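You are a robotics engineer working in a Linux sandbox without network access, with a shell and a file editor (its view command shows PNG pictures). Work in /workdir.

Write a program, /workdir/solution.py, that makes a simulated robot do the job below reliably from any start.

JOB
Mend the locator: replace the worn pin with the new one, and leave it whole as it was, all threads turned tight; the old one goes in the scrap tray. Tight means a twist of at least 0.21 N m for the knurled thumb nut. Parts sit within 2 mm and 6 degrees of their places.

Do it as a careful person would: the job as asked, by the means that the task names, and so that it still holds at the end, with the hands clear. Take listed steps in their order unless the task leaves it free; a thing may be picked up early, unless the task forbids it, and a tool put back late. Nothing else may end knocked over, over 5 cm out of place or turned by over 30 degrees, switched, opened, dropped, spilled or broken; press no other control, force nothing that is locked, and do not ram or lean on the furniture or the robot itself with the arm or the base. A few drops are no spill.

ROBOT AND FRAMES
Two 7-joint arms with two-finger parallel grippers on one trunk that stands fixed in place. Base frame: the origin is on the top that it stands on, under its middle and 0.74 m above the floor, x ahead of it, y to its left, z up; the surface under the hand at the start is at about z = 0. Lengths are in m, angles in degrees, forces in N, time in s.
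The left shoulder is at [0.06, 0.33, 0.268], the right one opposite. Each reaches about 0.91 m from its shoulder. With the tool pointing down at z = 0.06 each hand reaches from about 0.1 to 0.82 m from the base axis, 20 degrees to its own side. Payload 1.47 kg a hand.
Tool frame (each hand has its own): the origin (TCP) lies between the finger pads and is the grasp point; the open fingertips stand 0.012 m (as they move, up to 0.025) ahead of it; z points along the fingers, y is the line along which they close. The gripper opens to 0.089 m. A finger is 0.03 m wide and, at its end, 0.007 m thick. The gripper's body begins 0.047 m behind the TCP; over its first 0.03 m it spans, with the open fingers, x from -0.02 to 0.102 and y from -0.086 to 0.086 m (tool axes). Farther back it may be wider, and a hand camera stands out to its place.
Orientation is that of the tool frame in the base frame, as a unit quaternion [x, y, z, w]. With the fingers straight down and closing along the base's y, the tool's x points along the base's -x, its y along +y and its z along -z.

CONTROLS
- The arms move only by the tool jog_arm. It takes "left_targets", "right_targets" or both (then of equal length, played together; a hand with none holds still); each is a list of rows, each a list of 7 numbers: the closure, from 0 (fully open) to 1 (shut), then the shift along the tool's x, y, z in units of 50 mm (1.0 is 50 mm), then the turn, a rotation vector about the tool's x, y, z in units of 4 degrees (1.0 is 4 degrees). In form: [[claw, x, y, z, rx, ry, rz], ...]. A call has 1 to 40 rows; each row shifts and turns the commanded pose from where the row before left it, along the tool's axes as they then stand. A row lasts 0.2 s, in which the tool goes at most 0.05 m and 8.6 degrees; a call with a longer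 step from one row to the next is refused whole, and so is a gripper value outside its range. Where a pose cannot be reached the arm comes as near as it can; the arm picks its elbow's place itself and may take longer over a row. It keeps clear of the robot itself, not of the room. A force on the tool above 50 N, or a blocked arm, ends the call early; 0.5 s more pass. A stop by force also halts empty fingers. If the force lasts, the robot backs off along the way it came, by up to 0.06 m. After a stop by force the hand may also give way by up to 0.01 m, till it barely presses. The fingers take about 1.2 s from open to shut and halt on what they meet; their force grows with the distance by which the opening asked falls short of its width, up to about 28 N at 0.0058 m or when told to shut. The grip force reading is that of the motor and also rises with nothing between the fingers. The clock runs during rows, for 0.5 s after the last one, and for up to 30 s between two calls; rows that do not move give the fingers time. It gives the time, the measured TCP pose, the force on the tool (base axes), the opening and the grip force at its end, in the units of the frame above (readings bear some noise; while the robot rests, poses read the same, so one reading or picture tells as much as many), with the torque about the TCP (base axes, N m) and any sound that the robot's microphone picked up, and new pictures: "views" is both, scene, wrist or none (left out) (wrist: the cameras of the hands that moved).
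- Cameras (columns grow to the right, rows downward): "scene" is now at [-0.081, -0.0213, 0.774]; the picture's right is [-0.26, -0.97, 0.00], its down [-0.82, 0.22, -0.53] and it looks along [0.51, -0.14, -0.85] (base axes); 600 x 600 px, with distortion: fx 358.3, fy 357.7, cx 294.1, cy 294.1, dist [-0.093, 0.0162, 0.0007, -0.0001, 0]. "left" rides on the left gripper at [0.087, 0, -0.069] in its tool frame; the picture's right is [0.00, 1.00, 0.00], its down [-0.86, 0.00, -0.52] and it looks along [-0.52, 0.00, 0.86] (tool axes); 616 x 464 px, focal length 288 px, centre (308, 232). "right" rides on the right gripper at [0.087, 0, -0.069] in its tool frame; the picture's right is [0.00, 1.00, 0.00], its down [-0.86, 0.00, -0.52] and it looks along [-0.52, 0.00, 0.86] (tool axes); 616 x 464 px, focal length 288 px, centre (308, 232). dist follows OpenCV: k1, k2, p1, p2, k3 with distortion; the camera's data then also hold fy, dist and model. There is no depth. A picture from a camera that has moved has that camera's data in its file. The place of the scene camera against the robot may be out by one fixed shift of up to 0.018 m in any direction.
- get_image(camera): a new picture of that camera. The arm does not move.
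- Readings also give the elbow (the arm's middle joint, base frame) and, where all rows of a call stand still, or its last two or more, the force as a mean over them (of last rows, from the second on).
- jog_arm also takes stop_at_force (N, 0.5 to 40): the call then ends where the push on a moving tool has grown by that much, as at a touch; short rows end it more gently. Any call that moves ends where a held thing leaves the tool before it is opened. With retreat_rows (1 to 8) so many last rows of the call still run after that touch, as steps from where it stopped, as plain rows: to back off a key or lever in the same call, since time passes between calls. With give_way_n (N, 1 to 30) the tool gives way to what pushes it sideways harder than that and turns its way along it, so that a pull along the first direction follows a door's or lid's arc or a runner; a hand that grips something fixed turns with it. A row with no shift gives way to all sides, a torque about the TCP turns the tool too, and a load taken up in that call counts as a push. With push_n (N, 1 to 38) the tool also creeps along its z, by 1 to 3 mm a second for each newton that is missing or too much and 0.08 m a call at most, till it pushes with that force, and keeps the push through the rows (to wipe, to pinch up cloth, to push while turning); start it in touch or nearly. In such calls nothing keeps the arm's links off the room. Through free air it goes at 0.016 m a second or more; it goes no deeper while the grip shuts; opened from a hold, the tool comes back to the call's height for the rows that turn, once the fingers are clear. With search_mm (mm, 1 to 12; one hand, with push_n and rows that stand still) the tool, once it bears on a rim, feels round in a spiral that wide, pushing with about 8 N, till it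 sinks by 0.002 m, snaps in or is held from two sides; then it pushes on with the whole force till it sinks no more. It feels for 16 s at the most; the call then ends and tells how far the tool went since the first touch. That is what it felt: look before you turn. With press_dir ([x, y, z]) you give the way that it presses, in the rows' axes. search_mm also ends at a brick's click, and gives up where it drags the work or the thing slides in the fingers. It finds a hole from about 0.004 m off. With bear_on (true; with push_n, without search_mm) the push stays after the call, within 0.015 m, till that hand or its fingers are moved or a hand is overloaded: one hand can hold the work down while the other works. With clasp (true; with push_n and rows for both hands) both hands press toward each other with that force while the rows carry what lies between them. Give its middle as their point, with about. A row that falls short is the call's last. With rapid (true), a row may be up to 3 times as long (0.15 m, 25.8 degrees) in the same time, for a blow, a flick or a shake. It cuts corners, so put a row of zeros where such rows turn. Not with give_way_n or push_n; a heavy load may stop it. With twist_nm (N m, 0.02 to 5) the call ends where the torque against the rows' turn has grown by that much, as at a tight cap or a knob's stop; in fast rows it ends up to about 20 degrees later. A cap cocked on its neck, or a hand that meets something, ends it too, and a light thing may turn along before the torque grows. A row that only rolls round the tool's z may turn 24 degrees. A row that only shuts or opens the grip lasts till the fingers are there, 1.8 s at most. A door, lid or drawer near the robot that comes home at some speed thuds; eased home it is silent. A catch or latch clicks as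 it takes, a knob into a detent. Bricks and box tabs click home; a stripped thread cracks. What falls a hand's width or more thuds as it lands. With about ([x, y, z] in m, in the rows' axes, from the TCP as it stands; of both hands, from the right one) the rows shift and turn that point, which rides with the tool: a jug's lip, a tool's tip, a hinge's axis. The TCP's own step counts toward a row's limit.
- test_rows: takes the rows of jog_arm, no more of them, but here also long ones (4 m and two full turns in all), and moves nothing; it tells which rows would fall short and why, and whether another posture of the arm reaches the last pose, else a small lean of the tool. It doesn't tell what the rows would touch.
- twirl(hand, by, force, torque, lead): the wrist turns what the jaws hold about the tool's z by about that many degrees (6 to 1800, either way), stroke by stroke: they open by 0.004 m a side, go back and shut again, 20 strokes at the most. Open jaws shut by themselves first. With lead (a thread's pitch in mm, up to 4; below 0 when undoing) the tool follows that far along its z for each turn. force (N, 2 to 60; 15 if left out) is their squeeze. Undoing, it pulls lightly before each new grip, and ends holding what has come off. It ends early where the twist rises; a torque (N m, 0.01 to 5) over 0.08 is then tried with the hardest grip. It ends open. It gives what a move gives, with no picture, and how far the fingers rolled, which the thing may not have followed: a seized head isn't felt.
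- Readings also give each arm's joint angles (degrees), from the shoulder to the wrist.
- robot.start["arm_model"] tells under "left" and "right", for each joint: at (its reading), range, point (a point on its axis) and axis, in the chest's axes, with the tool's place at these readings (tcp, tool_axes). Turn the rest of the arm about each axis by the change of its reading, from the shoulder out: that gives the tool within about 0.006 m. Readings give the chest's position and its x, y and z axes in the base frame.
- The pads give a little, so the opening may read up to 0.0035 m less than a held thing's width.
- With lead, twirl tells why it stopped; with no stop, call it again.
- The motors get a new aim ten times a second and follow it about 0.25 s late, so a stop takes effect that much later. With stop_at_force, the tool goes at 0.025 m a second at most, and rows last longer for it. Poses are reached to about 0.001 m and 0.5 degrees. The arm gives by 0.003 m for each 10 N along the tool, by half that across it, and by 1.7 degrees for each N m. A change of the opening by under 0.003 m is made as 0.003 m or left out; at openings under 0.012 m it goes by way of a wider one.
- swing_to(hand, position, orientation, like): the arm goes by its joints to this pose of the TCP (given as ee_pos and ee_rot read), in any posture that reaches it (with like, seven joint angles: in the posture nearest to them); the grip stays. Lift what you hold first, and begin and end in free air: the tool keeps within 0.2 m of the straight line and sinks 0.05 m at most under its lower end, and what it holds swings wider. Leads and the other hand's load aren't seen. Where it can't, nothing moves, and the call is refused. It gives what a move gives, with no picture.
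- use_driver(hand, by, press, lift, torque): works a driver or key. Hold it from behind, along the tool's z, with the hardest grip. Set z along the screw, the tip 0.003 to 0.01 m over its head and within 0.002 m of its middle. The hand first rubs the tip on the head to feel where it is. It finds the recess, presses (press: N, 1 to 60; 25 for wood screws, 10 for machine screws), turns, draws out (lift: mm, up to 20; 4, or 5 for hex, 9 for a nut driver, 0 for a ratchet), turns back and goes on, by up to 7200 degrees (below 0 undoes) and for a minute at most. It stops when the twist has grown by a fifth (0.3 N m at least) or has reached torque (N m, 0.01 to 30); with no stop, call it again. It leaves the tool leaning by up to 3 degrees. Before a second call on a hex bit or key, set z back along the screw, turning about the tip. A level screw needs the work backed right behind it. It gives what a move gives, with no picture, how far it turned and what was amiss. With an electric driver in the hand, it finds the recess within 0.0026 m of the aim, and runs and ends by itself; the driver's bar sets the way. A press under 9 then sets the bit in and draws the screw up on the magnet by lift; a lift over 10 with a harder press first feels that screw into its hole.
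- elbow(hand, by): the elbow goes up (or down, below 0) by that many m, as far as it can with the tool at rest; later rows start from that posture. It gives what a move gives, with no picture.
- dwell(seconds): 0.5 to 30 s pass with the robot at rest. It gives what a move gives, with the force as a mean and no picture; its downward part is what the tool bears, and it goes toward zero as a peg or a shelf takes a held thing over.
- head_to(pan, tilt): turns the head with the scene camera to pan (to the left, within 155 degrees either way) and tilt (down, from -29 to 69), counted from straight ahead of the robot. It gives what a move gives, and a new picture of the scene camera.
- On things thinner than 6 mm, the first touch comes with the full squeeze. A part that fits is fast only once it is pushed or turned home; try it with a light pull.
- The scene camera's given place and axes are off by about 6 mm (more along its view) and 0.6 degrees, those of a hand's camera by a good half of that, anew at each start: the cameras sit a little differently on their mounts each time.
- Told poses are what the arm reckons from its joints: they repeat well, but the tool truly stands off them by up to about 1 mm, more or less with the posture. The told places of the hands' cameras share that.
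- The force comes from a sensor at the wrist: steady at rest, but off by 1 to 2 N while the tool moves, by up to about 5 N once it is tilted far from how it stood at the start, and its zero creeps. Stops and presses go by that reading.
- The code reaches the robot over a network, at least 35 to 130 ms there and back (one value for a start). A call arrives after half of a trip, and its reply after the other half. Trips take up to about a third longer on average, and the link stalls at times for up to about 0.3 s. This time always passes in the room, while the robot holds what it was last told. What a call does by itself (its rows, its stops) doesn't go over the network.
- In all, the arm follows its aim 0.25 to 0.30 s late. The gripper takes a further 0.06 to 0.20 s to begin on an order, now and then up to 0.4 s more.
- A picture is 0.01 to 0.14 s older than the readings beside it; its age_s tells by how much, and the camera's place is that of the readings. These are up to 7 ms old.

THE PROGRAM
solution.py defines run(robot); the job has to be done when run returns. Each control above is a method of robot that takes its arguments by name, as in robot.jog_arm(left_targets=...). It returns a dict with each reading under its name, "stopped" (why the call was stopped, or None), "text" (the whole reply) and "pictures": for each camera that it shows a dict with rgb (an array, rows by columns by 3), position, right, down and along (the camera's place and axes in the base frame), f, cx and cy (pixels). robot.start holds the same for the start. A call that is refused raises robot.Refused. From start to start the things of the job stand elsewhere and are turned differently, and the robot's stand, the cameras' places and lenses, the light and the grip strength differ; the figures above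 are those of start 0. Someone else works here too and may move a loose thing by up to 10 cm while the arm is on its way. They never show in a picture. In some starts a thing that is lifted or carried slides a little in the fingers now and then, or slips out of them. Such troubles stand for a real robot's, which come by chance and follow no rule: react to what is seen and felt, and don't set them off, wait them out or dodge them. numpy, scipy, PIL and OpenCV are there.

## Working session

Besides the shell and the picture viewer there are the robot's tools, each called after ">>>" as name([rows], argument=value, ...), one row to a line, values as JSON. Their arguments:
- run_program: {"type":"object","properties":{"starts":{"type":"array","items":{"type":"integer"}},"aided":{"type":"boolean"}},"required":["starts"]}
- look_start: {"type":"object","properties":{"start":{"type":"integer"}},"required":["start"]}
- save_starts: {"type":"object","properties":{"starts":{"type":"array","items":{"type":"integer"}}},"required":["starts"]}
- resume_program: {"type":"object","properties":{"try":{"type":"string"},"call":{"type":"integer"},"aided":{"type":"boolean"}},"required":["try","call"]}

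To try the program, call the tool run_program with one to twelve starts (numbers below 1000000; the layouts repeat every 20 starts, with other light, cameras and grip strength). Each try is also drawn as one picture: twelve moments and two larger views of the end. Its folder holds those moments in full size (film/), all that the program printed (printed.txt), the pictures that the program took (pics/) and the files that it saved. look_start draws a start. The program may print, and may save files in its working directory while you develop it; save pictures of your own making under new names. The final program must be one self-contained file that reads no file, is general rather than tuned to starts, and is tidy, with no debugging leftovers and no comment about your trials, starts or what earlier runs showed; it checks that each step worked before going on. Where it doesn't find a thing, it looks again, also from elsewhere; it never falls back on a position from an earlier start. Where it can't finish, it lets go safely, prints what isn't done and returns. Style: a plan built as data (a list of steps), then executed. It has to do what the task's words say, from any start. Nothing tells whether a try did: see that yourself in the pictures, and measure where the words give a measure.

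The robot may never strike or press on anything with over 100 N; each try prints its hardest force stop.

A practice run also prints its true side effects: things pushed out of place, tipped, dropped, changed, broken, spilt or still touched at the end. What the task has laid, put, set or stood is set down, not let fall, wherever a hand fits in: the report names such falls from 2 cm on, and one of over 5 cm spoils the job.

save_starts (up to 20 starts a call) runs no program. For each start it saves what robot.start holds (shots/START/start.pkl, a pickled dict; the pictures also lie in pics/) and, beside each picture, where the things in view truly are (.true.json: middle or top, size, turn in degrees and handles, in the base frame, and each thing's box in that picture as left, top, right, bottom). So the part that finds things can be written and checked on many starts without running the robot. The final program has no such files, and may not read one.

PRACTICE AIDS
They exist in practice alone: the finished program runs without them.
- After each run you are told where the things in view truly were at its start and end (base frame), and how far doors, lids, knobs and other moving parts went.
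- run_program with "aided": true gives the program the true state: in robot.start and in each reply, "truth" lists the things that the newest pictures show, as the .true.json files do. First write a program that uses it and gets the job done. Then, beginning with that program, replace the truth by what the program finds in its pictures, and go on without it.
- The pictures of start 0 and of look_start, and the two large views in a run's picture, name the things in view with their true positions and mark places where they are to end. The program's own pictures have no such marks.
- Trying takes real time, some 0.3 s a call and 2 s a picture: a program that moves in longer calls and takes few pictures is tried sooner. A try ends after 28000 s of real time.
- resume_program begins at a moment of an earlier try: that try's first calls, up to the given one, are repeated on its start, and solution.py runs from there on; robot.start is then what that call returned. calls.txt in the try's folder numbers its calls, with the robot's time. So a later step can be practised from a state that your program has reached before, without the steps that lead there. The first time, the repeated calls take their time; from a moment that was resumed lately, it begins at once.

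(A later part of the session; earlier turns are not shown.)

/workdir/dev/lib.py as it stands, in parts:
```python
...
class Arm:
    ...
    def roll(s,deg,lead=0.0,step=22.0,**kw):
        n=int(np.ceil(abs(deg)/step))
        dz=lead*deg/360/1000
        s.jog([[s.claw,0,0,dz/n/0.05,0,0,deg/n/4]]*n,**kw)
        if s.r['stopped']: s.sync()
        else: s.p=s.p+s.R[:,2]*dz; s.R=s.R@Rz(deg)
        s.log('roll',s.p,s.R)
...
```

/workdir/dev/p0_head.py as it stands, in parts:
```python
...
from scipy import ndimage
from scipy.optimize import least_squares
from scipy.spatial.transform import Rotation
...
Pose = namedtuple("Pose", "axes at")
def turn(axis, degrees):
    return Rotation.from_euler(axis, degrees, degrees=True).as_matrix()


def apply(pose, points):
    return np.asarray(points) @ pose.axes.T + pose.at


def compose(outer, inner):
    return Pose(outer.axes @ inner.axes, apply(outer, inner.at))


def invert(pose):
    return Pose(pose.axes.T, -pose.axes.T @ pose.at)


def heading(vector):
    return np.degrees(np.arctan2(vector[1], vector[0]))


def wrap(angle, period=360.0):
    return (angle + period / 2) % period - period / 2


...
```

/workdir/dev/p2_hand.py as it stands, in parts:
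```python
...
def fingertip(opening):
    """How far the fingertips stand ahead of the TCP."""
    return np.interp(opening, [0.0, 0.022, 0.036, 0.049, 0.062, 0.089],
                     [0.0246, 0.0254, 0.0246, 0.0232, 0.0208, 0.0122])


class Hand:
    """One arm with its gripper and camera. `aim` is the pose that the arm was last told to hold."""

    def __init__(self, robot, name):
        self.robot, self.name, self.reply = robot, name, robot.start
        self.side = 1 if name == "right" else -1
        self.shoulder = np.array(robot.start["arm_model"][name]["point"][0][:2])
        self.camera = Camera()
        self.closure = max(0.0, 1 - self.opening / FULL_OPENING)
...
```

View /tmp/m.png

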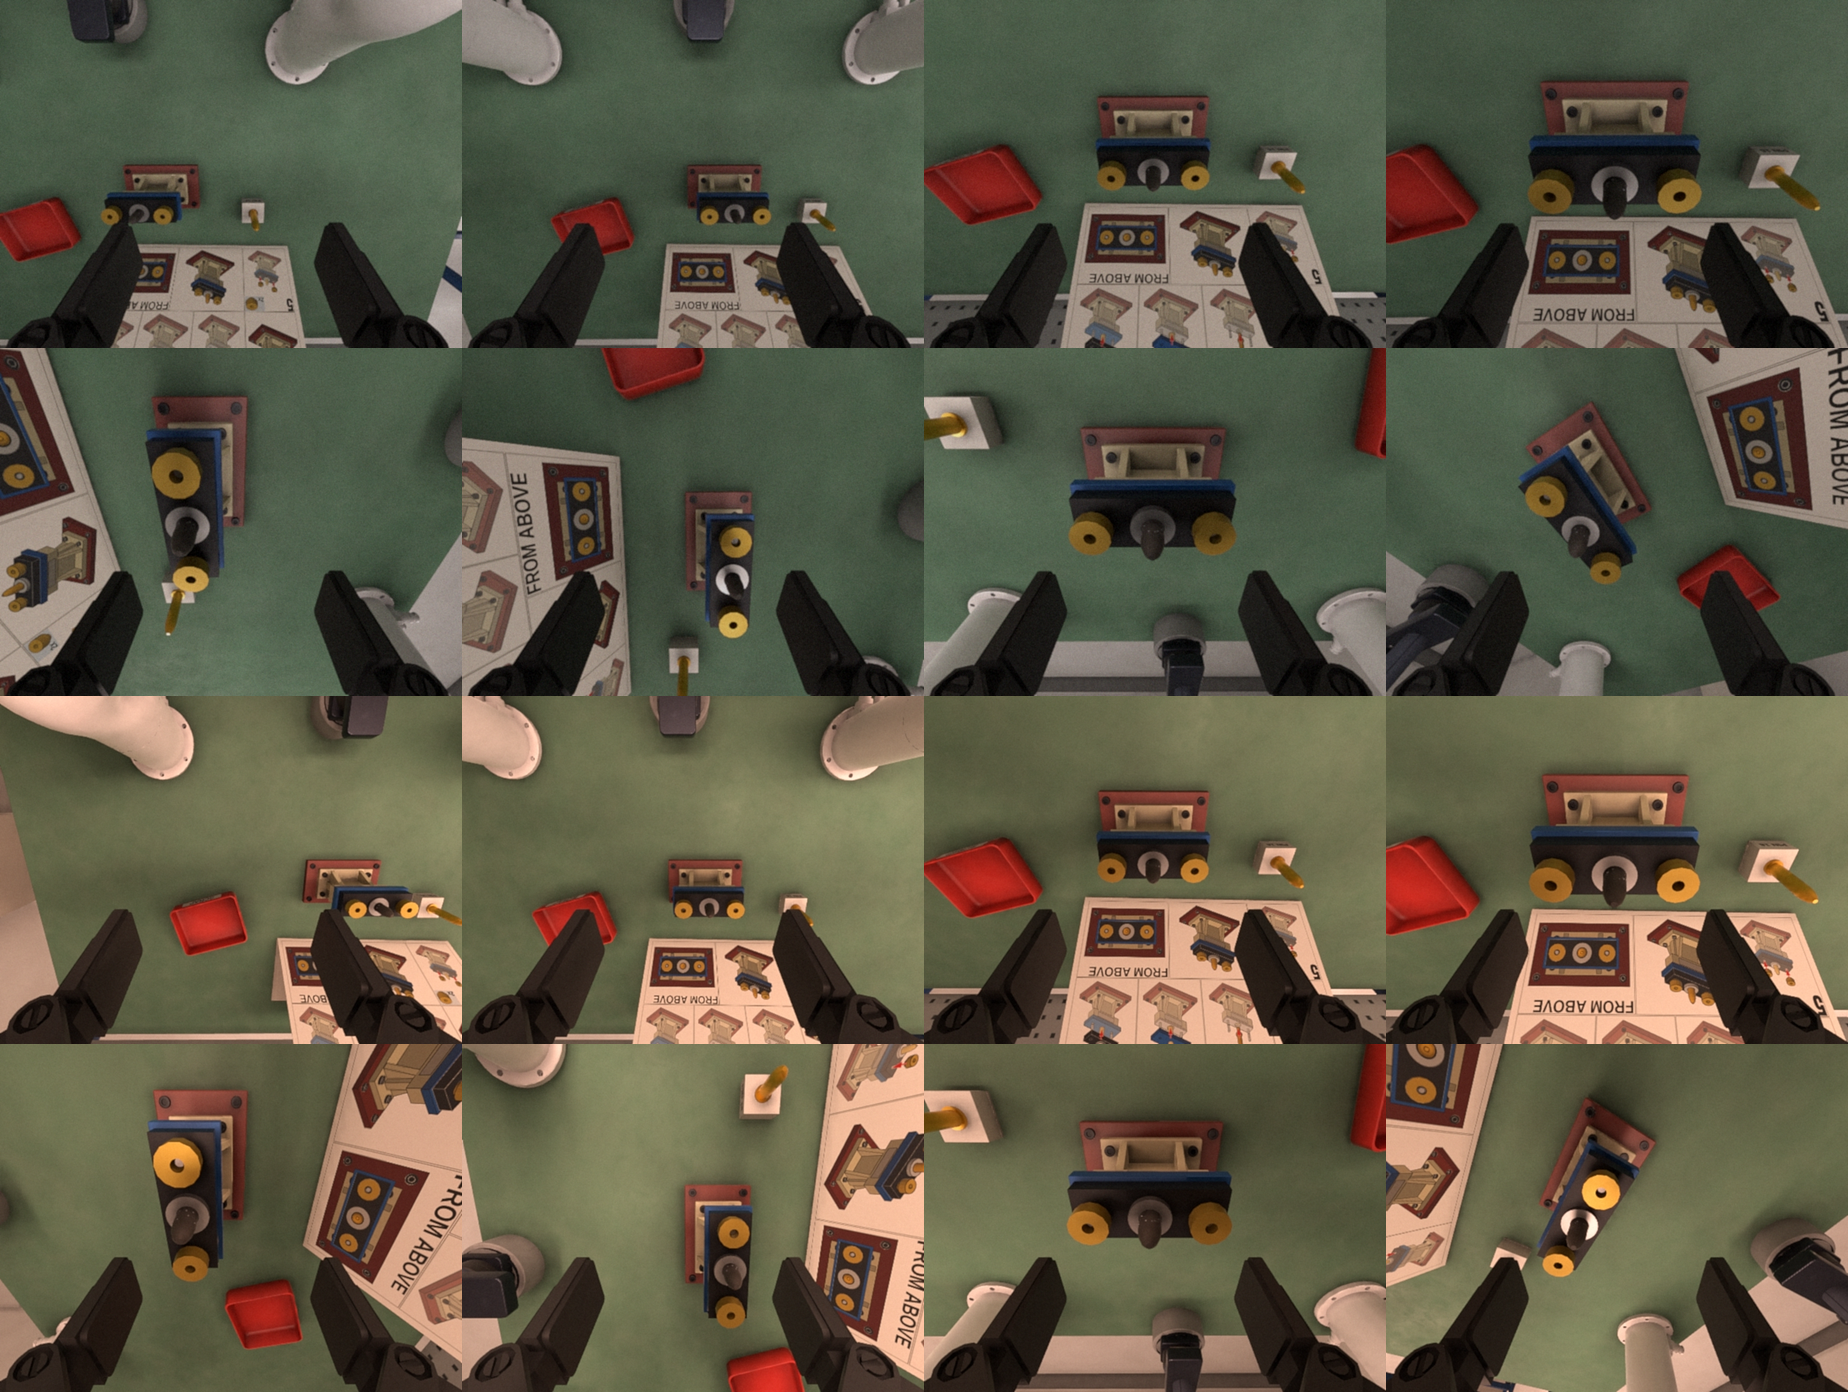

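```bash
cd /workdir && cat > /tmp/col.py <<'E'
import json,glob,numpy as np,cv2
runs=sorted(glob.glob('runs/01[01]_*')); tiles=[]
for run in runs:
    vs=[json.loads(l) for l in open(run+'/views.jsonl')]
    if len(vs)<16: continue
    for h in (0,8):
        im=cv2.imread(f'{run}/v{h+1:03d}.png')[...,::-1].astype(np.float32)
        g=cv2.GaussianBlur(im,(0,0),1.0)+6
        m=np.median(g[60:200,150:450].reshape(-1,3),0)
        t=np.full((280,300,3),255,np.uint8)
        for x in np.arange(-1,2,.5): cv2.line(t,(int((x+1)*100),0),(int((x+1)*100),280),(0,0,0) if x==0 else (210,210,210))
        for y in np.arange(-1.5,1.3,.5): cv2.line(t,(0,int((1.3-y)*100)),(300,int((1.3-y)*100)),(0,0,0) if y==0 else (210,210,210))
        for n in (3,4,5,6,7,8):
            im=cv2.imread(f'{run}/v{h+n:03d}.png')[...,::-1].astype(np.float32)
            g=cv2.GaussianBlur(im,(0,0),1.0)[::4,::4].reshape(-1,3)+6
            A=np.log(g[:,0]/g[:,1]*m[1]/m[0]);B=np.log(g[:,2]/g[:,1]*m[1]/m[2])
            t[np.clip(((1.3-B)*100).astype(int),0,279),np.clip(((A+1)*100).astype(int),0,299)]=np.clip((g-6)*1.1,0,255)[:,::-1]
        cv2.putText(t,f'{run[14:]} {(m-6).astype(int)}',(2,272),0,.4,(0,0,0)); tiles.append(t)
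tiles=tiles[:15]
cv2.imwrite('/tmp/m.png',np.vstack([np.hstack(tiles[i:i+5]) for i in range(0,15,5)]))
E
python /tmp/col.py && echo ok
```

```text
Traceback (most recent call last):
  File "/tmp/col.py", line 20, in <module>
    cv2.imwrite('/tmp/m.png',np.vstack([np.hstack(tiles[i:i+5]) for i in range(0,15,5)]))
                             ~~~~~~~~~^^^^^^^^^^^^^^^^^^^^^^^^^^^^^^^^^^^^^^^^^^^^^^^^^^
ValueError: all the input array dimensions except for the concatenation axis must match exactly, but along dimension 1, the array at index 0 has size 1500 and the array at index 2 has size 1200
```

```bash
cd /workdir && sed -i 's/tiles=tiles\[:15\]/tiles=(tiles+tiles)[:15]/' /tmp/col.py && python /tmp/col.py && echo ok
```

```text
ok
```

View /tmp/m.png

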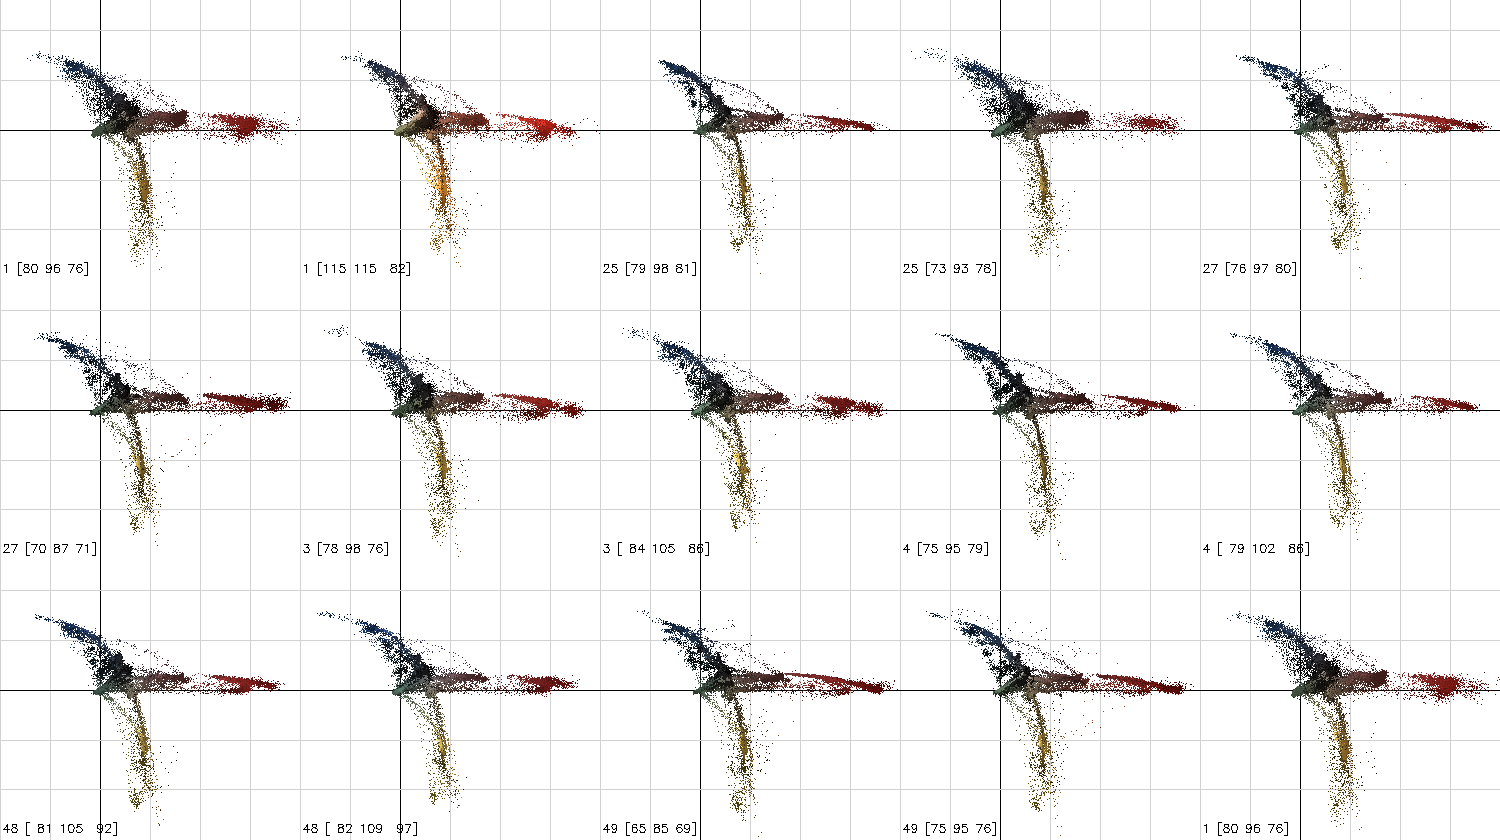

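```bash
cd /workdir && cat > dev/p1_shapes.py <<'E'


# ---------------------------------------------------------------- the things of the job

# A shape is a colour and convex pieces, in a frame with its origin under the middle and x along its length.
Shape = namedtuple("Shape", "colour pieces")


def box(length, width, bottom, top):
    return np.array(list(product((-length / 2, length / 2), (-width / 2, width / 2), (bottom, top))))


def drum(*rings):
    """A round piece from rings (radius, height)."""
    around = np.linspace(0, 2 * np.pi, 24, endpoint=False)
    return np.array([(r * np.cos(a), r * np.sin(a), z) for r, z in rings for a in around])


def placed(x, y, z, yaw=0.0):
    return Pose(turn("z", yaw), np.array([x, y, z], float))


STUD, STUD_TOP, POST_TOP = 0.042, 0.142, 0.104
NUT = Shape("brass", [drum((0.014, 0.006), (0.014, 0.018)), drum((0.008, 0), (0.008, 0.006))])
PLATE = Shape("blue", [box(0.124, 0.050, 0, 0.012)])
BLOCK = Shape("dark", [box(0.116, 0.042, 0, 0.016), drum((0.0155, 0.016), (0.0155, 0.022))])
PIN_PIECES = [drum((0.008, 0.025), (0.008, 0.075), (0.006, 0.084), (0.003, 0.090)),
              drum((0.011, 0.020), (0.011, 0.025)), drum((0.006, 0), (0.006, 0.020))]
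NEW_PIN, WORN_PIN = Shape("brass", PIN_PIECES), Shape("dark", PIN_PIECES)
TRAY = Shape("red", [box(0.150, 0.120, 0, 0.035)])
NUT_SEATS = [placed(-STUD, 0, 0.132), placed(STUD, 0, 0.132)]
BLOCK_SEAT, PLATE_SEAT, PIN_SEAT = placed(0, 0, 0.116), placed(0, 0, POST_TOP), placed(0, 0, 0.079)
NUT_PAIR = Shape("brass", [apply(seat, NUT.pieces[0]) for seat in NUT_SEATS])
E
cat > dev/p1_vision.py <<'E'


# ---------------------------------------------------------------- seeing

Edges = namedtuple("Edges", "points normals found weights tried")
Match = namedtuple("Match", "score pose")


class Camera:
    """A hand's camera. `mount` corrects its told place: a turn and a shift in the camera's own axes."""

    def __init__(self):
        pitch = turn("y", -31.15)
        self.nominal = Pose(pitch @ turn("z", 90), np.array([0.0867, 0.0, -0.069]))
        self.mount = np.zeros(6)
        self.table = None

    @property
    def on_tool(self):
        turned = Rotation.from_rotvec(self.mount[:3], degrees=True).as_matrix()
        return compose(self.nominal, Pose(turned, self.mount[3:]))


def table_colour(rgb):
    """The mean colour of the commonest tint in a picture that shows mostly table."""
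    pixels = rgb[::4, ::4].reshape(-1, 3)
    pixels = pixels[pixels[:, 1] > 0.6 * np.median(pixels[:, 1])]
    tint = np.log(pixels[:, [0, 2]] / pixels[:, [1]])
    greenest = np.argsort(tint.sum(axis=1))[:len(tint) // 3]
    near = np.linalg.norm(tint - np.median(tint[greenest], axis=0), axis=1) < 0.09
    return np.median(pixels[near], axis=0)


class View:
    """A picture from a hand, sorted into colours by their tint against the green table."""

    def __init__(self, camera, picture, tcp, opening):
        self.camera, self.focal = camera, picture["f"]
        self.centre = np.array([picture["cx"], picture["cy"]]) - 0.5
        axes = np.column_stack([picture["right"], picture["down"], picture["along"]])
        self.tool = Pose(Rotation.from_matrix(axes @ camera.nominal.axes.T).as_matrix(), tcp)
        self.rgb = picture["rgb"].astype(np.float32)
        smooth = cv2.GaussianBlur(self.rgb, (0, 0), 1.0) + 6
        if camera.table is None:
            camera.table = table_colour(smooth)
        red, green, blue = np.moveaxis(np.log(smooth / camera.table), -1, 0)
        red, blue = red - green, blue - green
        self.masks = {"green": (red + blue < 0.2) & (blue > -0.17) & (blue - red < 0.25) & (green > -1.2),
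                      "brass": (blue < -0.22) & (red > 0.12) & (red < 0.85),
                      "blue": blue - red > 0.33,
                      "red": (red > 0.95) & (blue > -0.35)}
        self.masks["dark"] = ~np.any(list(self.masks.values()), axis=0) & (red < 0.55) & (green < 0.05)
        self.hidden = self.silhouette(finger_pieces(opening), self.tool, 3)

    @property
    def eye(self):
        return compose(self.tool, self.camera.on_tool)

    def project(self, points):
        local = apply(invert(self.eye), points)
        return self.centre + self.focal * local[..., :2] / np.maximum(local[..., 2:], 0.005)

    def on_level(self, pixel, z):
        """The point at height z that is seen at this pixel; None if the ray hardly sinks."""
        eye = self.eye
        ray = eye.axes @ np.r_[(pixel - self.centre) / self.focal, 1]
        return eye.at + ray * (z - eye.at[2]) / ray[2] if ray[2] < -0.25 * np.linalg.norm(ray) else None

    def at(self, mask, pixels, outside=False):
        column, row = np.moveaxis(np.round(pixels).astype(int), -1, 0)
        inside = (row >= 0) & (row < mask.shape[0]) & (column >= 0) & (column < mask.shape[1])
        return np.where(inside, mask[row.clip(0, mask.shape[0] - 1), column.clip(0, mask.shape[1] - 1)], outside)

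    def silhouette(self, pieces, pose, margin=0):
        return draw([self.project(apply(pose, piece)) for piece in pieces], self.rgb.shape[:2], margin)

    def outline(self, shape, pose):
        """Points along the shape's outline, in its own frame, and their outward normals in the picture."""
        points, normals = [], []
        for piece in shape.pieces:
            pixels = self.project(apply(pose, piece))
            hull = cv2.convexHull(pixels.astype(np.float32), returnPoints=False).ravel()
            sides = pixels[np.roll(hull, -1)] - pixels[hull]
            lengths = np.linalg.norm(sides, axis=1) + 1e-9
            stations = np.arange(1, lengths.sum(), max(2.5, lengths.sum() / 150))
            side = np.searchsorted(lengths.cumsum(), stations)
            share = (1 - (lengths.cumsum()[side] - stations) / lengths[side])[:, None]
            points.append(piece[hull[side]] * (1 - share) + piece[np.roll(hull, -1)[side]] * share)
            normals.append(sides[side, ::-1] * [1, -1] / lengths[side, None])
        points, normals = np.concatenate(points), np.concatenate(normals)
        outer = ~self.at(self.silhouette(shape.pieces, pose), self.project(apply(pose, points)) + 2 * normals)
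        return points[outer], normals[outer]

    def edges(self, shape, pose, covers, reach):
        """For each visible point of the outline, the nearest place where the shape's colour ends."""
        hidden = self.hidden
        for other, its_pose in covers:
            hidden = hidden | self.silhouette(other.pieces, its_pose, 2)
        points, normals = self.outline(shape, pose)
        pixels = self.project(apply(pose, points))
        seen = ~self.at(hidden, pixels, True) & ~self.at(hidden, pixels + 2 * normals, True)
        points, normals, pixels = points[seen], normals[seen], pixels[seen]
        steps = np.arange(-reach - 2, reach + 2.1)
        across = pixels[:, None] + steps[:, None] * normals[:, None]
        own, clear = self.at(self.masks[shape.colour], across), ~self.at(hidden, across, True)
        ends = own[:, :-3] & own[:, 1:-2] & ~own[:, 2:-1] & ~own[:, 3:] & clear[:, 2:-1]
        offsets = np.where(ends, steps[1:-2] + 0.5, np.inf)
        offset = offsets[np.arange(len(offsets)), np.abs(offsets).argmin(axis=1)]
        met = np.isfinite(offset)
        points, normals, found = points[met], normals[met], pixels[met] + offset[met, None] * normals[met]
        contrast = np.ones(len(found))
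        for _ in range(2):
            across = found[:, None] + np.linspace(-2.5, 2.5, 11)[:, None] * normals[:, None]
            profile = np.stack([ndimage.map_coordinates(self.rgb[..., k], across.T[::-1], order=1, mode="nearest").T
                                for k in range(3)], axis=-1)
            inner, outer = profile[:, :2].mean(axis=1), profile[:, -2:].mean(axis=1)
            contrast = np.linalg.norm(inner - outer, axis=1) + 1e-6
            share = np.einsum("nkc,nc->nk", profile - outer[:, None], inner - outer) / contrast[:, None] ** 2
            found = found + np.clip(5.5 * (share.mean(axis=1) - 0.5), -1, 1)[:, None] * normals
        return Edges(points, normals, found, np.minimum(contrast / 30, 1), int(seen.sum()))

    def spot(self, shape, rests):
        """Rough matches of the shape to the patches of its colour, best first. A rest is a pose whose place is open."""
        own = self.masks[shape.colour] & ~self.hidden
        own = cv2.morphologyEx(own.astype(np.uint8), cv2.MORPH_OPEN, np.ones((3, 3), np.uint8))
        count, _, stats, middles = cv2.connectedComponentsWithStats(own)
        pad, corners, matches = 250, np.concatenate(shape.pieces), []
        votes = np.pad(np.where(self.hidden, 0, own * 2.0 - 1), pad).astype(np.float32)
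        for k, rest in product(np.argsort(-stats[1:, 4])[:25] + 1, rests):
            middle = apply(rest, corners).mean(axis=0)
            point = self.on_level(middles[k], middle[2])
            if point is None:
                continue
            pose = Pose(rest.axes, rest.at + point - middle)
            hulls = [self.project(apply(pose, piece)) for piece in shape.pieces]
            origin = np.floor(np.concatenate(hulls).min(axis=0)).astype(int) - 6
            size = np.ceil(np.concatenate(hulls).max(axis=0)).astype(int) + 6 - origin
            slack = int(max(size.max() * 0.4, stats[k, 2:4].max() * 0.5))
            low, high = np.maximum(origin + pad - slack, 0), origin + pad + size + slack
            window = votes[low[1]:high[1], low[0]:high[0]]
            if size.max() > 450 or window.shape[0] < size[1] or window.shape[1] < size[0]:
                continue
            body = draw([hull - origin for hull in hulls], size[::-1])
            if not 0.15 * body.sum() < stats[k, 4] < 8 * body.sum():
                continue
            rim = draw([hull - origin for hull in hulls], size[::-1], 5) & ~draw([h - origin for h in hulls], size[::-1], 1)
            pattern = (body / body.sum() - 0.6 * rim / rim.sum()).astype(np.float32) / 1.6
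            _, score, _, best = cv2.minMaxLoc(cv2.matchTemplate(window, pattern, cv2.TM_CCORR))
            moved = self.on_level(middles[k] + low + best - pad - origin, middle[2])
            if moved is not None:
                matches.append(Match(score, Pose(rest.axes, rest.at + moved - middle)))
        return sorted(matches, key=lambda match: -match.score)


def draw(hulls, size, margin=0):
    mask = np.zeros(tuple(size), np.uint8)
    for pixels in hulls:
        cv2.fillConvexPoly(mask, cv2.convexHull((np.clip(pixels, -4000, 4000) * 16).astype(np.int32)), 1, shift=4)
    return cv2.dilate(mask, cv2.getStructuringElement(cv2.MORPH_ELLIPSE, (2 * margin + 1,) * 2)) > 0


def fit(scene, spread, reaches=(10, 5, 3, 2)):
    """Fits parameters, expected at 0 +- spread, so that outlines meet the edges in the pictures.

    scene(parameters) lists (view, shape, pose, covers). Gives the parameters and the share of outline that fits.
    """
    spread = np.array(spread, float)

    def misses(scaled, edges):
        return [np.sum(edge.normals * (view.project(apply(pose, edge.points)) - edge.found), axis=1)
                for (view, _, pose, _), edge in zip(scene(scaled * spread), edges)]

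    scaled = np.zeros(len(spread))
    for reach in reaches:
        edges = [view.edges(*seen, reach) for view, *seen in scene(scaled * spread)]
        weights = np.concatenate([edge.weights for edge in edges])

        def cost(trial):
            miss = np.concatenate(misses(trial, edges))
            return np.r_[trial, weights * miss / np.sqrt(1 + (3 * miss / reach) ** 2) ** 0.75]

        scaled = least_squares(cost, scaled, max_nfev=15, jac=lambda trial: approx_fprime(trial, cost, 1e-4)).x
    fitting = np.abs(np.concatenate(misses(scaled, edges))) < 1.2
    return scaled * spread, fitting.sum() / max(sum(edge.tried for edge in edges), 20)


def nudged(pose, change, pivot=(0, 0, 0)):
    """The pose shifted by change[:3] and turned by change[3:] about a point of its own, in the outer axes."""
    axes = Rotation.from_rotvec(change[3:], degrees=True).as_matrix() @ pose.axes
    return Pose(axes, apply(pose, pivot) + change[:3] - axes @ pivot)
E
python - <<'E'
s=open('/workdir/dev/p0_head.py').read()
s=s.replace('import least_squares','import approx_fprime, least_squares')
open('/workdir/dev/p0_head.py','w').write(s)
s=open('/workdir/dev/p2_hand.py').read()
s=s.replace('''class Hand:''','''def finger_pieces(opening):
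    """The two fingers with their links, as convex pieces in the tool frame."""
    tip, inner = fingertip(opening), opening / 2
    blade = [(x, inner + y, tip + z) for x in (-0.015, 0.015) for y, z in ((0, 0), (0.007, 0), (0, -0.05), (0.018, -0.05))]
    link = [(x, y, z) for x in (-0.02, 0.02) for y, z in ((inner, tip - 0.045), (inner + 0.028, tip - 0.045),
                                                         (0.02, -0.07), (inner + 0.04, -0.07))]
    return [np.array(piece) * [1, side, 1] for piece in (blade, link) for side in (1, -1)]


class Hand:''',1)
open('/workdir/dev/p2_hand.py','w').write(s)
E
cat > dev/off.py <<'E'
# offline helpers: loads the parts and recorded views
import json,glob,os,sys,time
import numpy as np,cv2
np.set_printoptions(precision=2,suppress=True,linewidth=200)
_src=''.join(open(f).read() for f in sorted(glob.glob('/workdir/dev/p[0-9]_*.py')))
exec(compile(_src,'parts','exec'))
def load(run,only=None,usemount=False):
    cams={'left':Camera(),'right':Camera()}; out={}; first=set()
    for l in open(f'/workdir/runs/{run}/views.jsonl'):
        v=json.loads(l)
        if only is not None and v['n'] not in only and v['hand'] in first: continue
        first.add(v['hand'])
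        p=dict(v['pic']); p['rgb']=cv2.imread(f'/workdir/runs/{run}/v{v["n"]:03d}.png')[...,::-1]
        c=cams[v['hand']]
        if usemount and v['mount']: c.mount=np.array(v['mount'])
        w=View(c,p,np.array(v['at']),v['opening']); w.meta=v; out[v['n']]=w
    return out
def truth(w,name): return [t for t in w.meta['truth'] or [] if t['name']==name]
def show(w,items=(),fingers=True,classes=False):
    im=np.ascontiguousarray(w.rgb[...,::-1].astype(np.uint8))
    if classes:
        im=np.full_like(im,200)
        for k,c in dict(green=(60,140,60),brass=(0,220,255),blue=(255,80,0),red=(0,0,255),dark=(0,0,0)).items(): im[w.masks[k]]=c
    if fingers: cv2.drawContours(im,cv2.findContours(w.hidden.astype(np.uint8),cv2.RETR_LIST,cv2.CHAIN_APPROX_NONE)[0],-1,(255,0,255),1)
    for sh,po in items:
        pts,_=w.outline(sh,po)
        for q in np.round(w.project(apply(po,pts))).astype(int):
            if 0<=q[0]<616 and 0<=q[1]<464: im[q[1],q[0]]=(255,255,255)
    return im
def grid(ims,cols,scale=1,out='/tmp/m.png'):
    ims=[cv2.resize(i,None,fx=scale,fy=scale,interpolation=cv2.INTER_AREA if scale<1 else cv2.INTER_NEAREST) for i in ims]
    while len(ims)%cols: ims.append(ims[0]*0)
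    cv2.imwrite(out,np.vstack([np.hstack(ims[i:i+cols]) for i in range(0,len(ims),cols)]))
E
cat > /tmp/t1.py <<'E'
exec(open('/workdir/dev/off.py').read())
V=load('010_start1')
grid([show(V[n],classes=c) for c in (False,True) for n in (4,12,13)],3,1)
for n in (1,9): print(V[n].camera.table)
E
python /tmp/t1.py
```

```text
[82.5  98.66 79.17]
[107.7  108.93  78.75]
```

View /tmp/m.png

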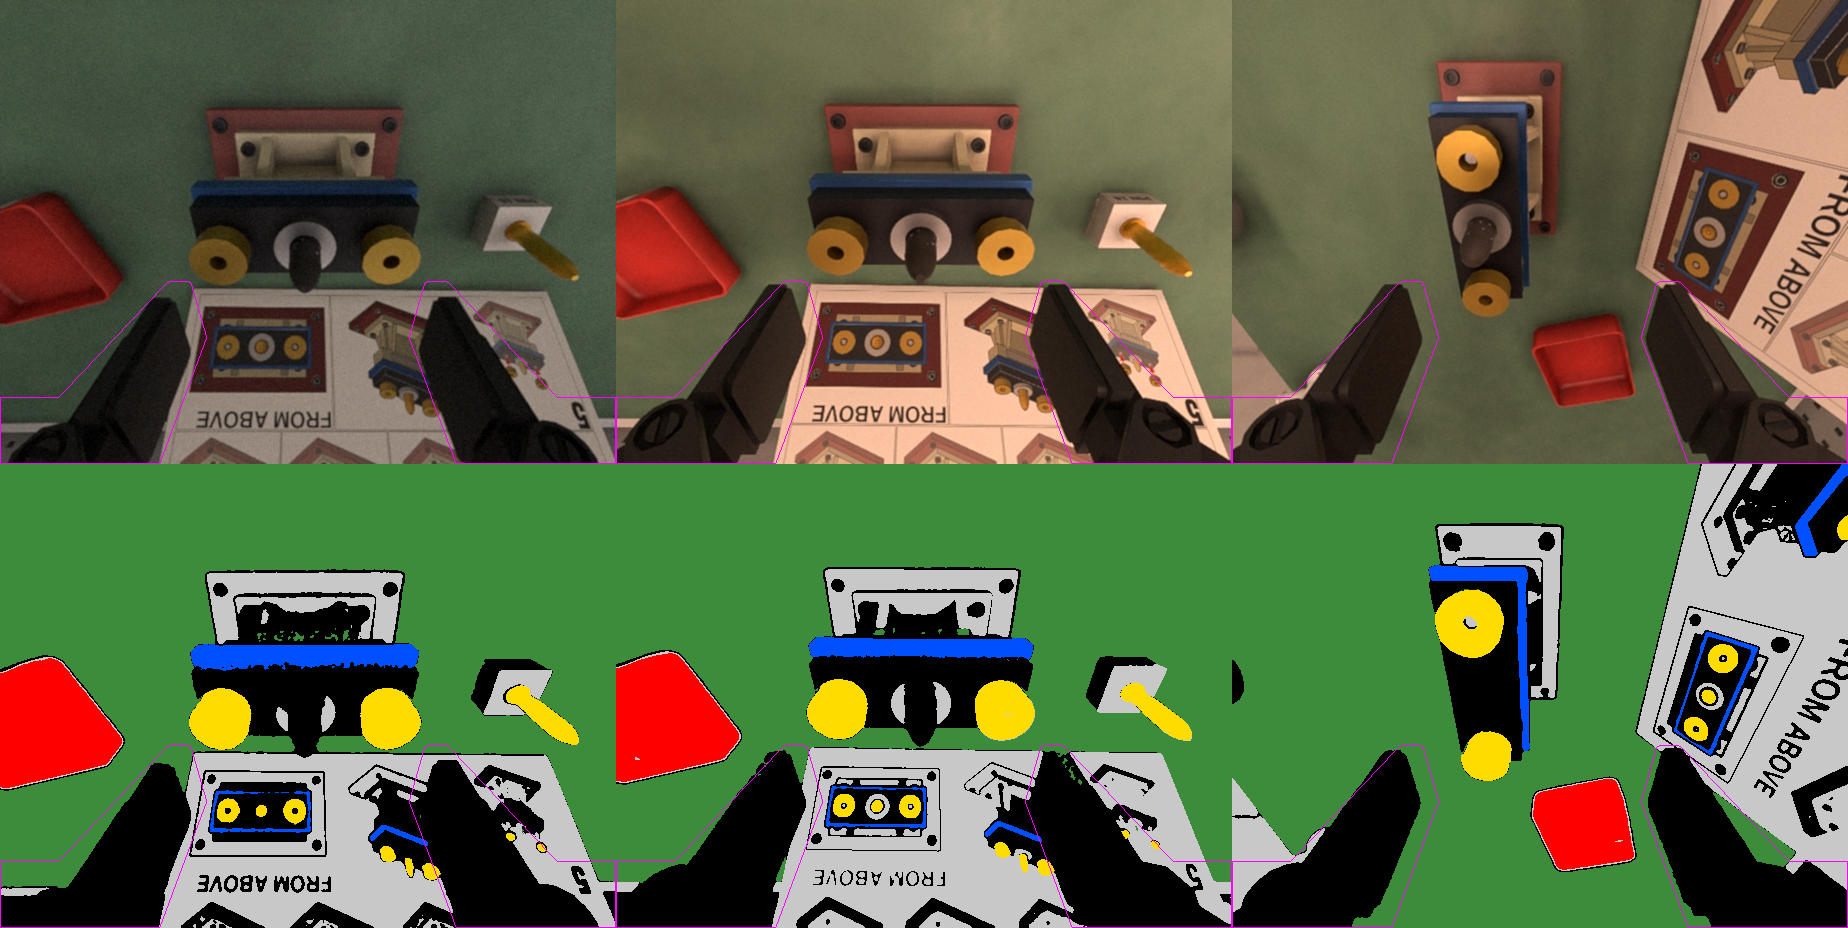

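```bash
cd /workdir && cat >> dev/p1_vision.py <<'E'


def assembled(view, locator):
    """The scene of the whole locator, for fit."""
    pin, block = (WORN_PIN, compose(locator, PIN_SEAT)), (BLOCK, compose(locator, BLOCK_SEAT))
    nuts = [(NUT, compose(locator, seat)) for seat in NUT_SEATS]
    return [(view, *nut, [pin]) for nut in nuts] + [(view, PLATE, compose(locator, PLATE_SEAT), [pin, block] + nuts)]


def calibrate(views, rough):
    """Fits the locator's pose and the camera's mount together to one hand's views of it."""
    def scene(change):
        views[0].camera.mount = change[3:]
        return [seen for view in views for seen in assembled(view, slid(rough, change))]

    change, share = fit(scene, [0.01, 0.01, 3] + [0.5] * 3 + [0.003] * 3, (24, 12, 6, 3, 2))
    scene(change)
    return Match(share, slid(rough, change))


def slid(pose, change):
    """The pose shifted by change[:2] on its level and turned by change[2] about the vertical."""
    return Pose(turn("z", change[2]) @ pose.axes, pose.at + [change[0], change[1], 0])
E
cat > /tmp/t2.py <<'E'
exec(open('/workdir/dev/off.py').read())
for run in ['010_start1','011_start3','011_start4','011_start25','011_start27','011_start48','011_start49']:
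    V=load(run)
    c=np.array(truth(V[4],'blue keeper plate')[0]['centre'])
    for h in (0,8):
        t=time.time()
        ms=[m for n in (1,2) for m in V[h+n].spot(NUT_PAIR,[placed(0,0,0,y) for y in range(0,180,10)])]
        ms.sort(key=lambda m:-m.score); m=ms[0]; t1=time.time()-t
        other=[k.score for k in ms if np.linalg.norm(k.pose.at[:2]-c[:2])>0.03][:1]
        r=calibrate([V[h+n] for n in range(3,9)],m.pose)
        print(run[4:],h,f'{m.score:.2f}',np.round(other,2),(m.pose.at-c)[:2]*1000,f'{t1:.1f}s | {r.score:.2f}',(r.pose.at-c)[:2]*1000,f'{wrap(heading(r.pose.axes[:,0])-90,180):.2f}',V[h+3].camera.mount*[1,1,1,1e3,1e3,1e3],f'{time.time()-t-t1:.1f}s')
E
python /tmp/t2.py
```

```text
start1 0 0.96 [0.52] [ 4.33 -0.3 ] 0.2s | 0.95 [0.51 0.41] 0.02 [ 0.23  0.19  0.24  0.91 -1.62  6.85] 0.4s
start1 8 0.97 [0.55] [ 0.59 -2.95] 0.1s | 0.93 [0.08 0.22] 0.03 [ 0.24  0.15 -0.03  2.12  2.31  4.53] 0.4s
start3 0 0.96 [0.59] [-1.08  0.43] 0.2s | 0.89 [0.37 1.31] -0.21 [ 0.86 -0.45  0.31  3.76  5.23 -0.7 ] 0.5s
start3 8 0.95 [0.57] [6.26 1.11] 0.1s | 0.95 [0.32 0.04] -0.12 [ 0.06 -0.07  0.18  0.81 -4.98 -1.31] 0.4s
start4 0 0.98 [0.54] [-0.26 -2.02] 0.2s | 0.95 [-0.58  0.98] -0.37 [-0.17 -0.23  0.43  2.1  -0.64  1.8 ] 0.4s
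start4 8 0.95 [0.57] [-2.38 -1.09] 0.2s | 0.95 [0.55 0.24] -0.27 [ 0.16 -0.02 -0.05 -1.75  4.67 -4.55] 0.4s
start25 0 0.77 [0.62] [ 2.66 -2.47] 0.2s | 0.94 [-0.18  0.16] 0.07 [ 0.13  0.1   0.05  0.41 -0.65  7.65] 0.4s
start25 8 0.93 [0.61] [3.05 2.01] 0.1s | 0.95 [ 0.01 -0.22] -0.10 [ 0.14 -0.17  0.11 -1.37 -2.27 -3.84] 0.4s
start27 0 0.90 [0.53] [2.15 9.39] 0.2s | 0.93 [0.16 0.46] -0.10 [-0.   -0.65  0.36  1.59 -2.6  -7.06] 0.5s
start27 8 0.97 [0.55] [-3.02 -3.3 ] 0.2s | 0.92 [0.17 0.24] 0.15 [-0.05 -0.07 -0.12  3.95  3.11 -0.34] 0.5s
start48 0 0.98 [0.51] [ 2.67 -2.67] 0.2s | 0.94 [-0.15  0.08] -0.12 [ 0.68 -0.12  0.04  1.66 -0.52  1.16] 0.4s
start48 8 0.95 [0.58] [-2.37 -1.43] 0.2s | 0.95 [ 0.   -0.14] 0.04 [ 0.04 -0.28  0.24  1.36  2.72 -3.19] 0.4s
start49 0 0.80 [0.44] [-1.06  1.37] 0.2s | 0.93 [ 0.04 -0.  ] 0.05 [ 0.03 -0.07  0.01 -1.    0.13 -2.31] 0.4s
start49 8 0.93 [0.52] [1.99 1.83] 0.1s | 0.91 [ 0.13 -0.24] -0.17 [ 0.73  0.01  0.39 -1.75  2.2  -0.85] 0.6s
```

```bash
cd /workdir && cat > /tmp/t3.py <<'E'
exec(open('/workdir/dev/off.py').read())
V=load('010_start1')
c=np.array(truth(V[4],'blue keeper plate')[0]['centre'])
for h in (0,8): r=calibrate([V[h+n] for n in range(3,9)],placed(c[0],c[1],0,90))
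ims=[]
for n in (12,13,15):
    w=V[n]; w.hidden=w.silhouette(finger_pieces(w.meta['opening']),w.tool,0)
    it=[(s,p) for _,s,p,_ in assembled(w,r.pose)]+[(BLOCK,compose(r.pose,BLOCK_SEAT)),(WORN_PIN,compose(r.pose,PIN_SEAT)),(NEW_PIN,placed(.39,.25,.008)),(TRAY,placed(.434,-.244,0,-74))]
    ims.append(show(w,it))
cv2.imwrite('/tmp/m.png',np.vstack([cv2.resize(ims[0][130:464],None,fx=2.5,fy=2.5),cv2.resize(np.hstack([ims[1][90:420,170:478],ims[2][90:420,0:308]]),None,fx=2.5,fy=2.5)]))
E
python /tmp/t3.py
```

```text
(no output)
```

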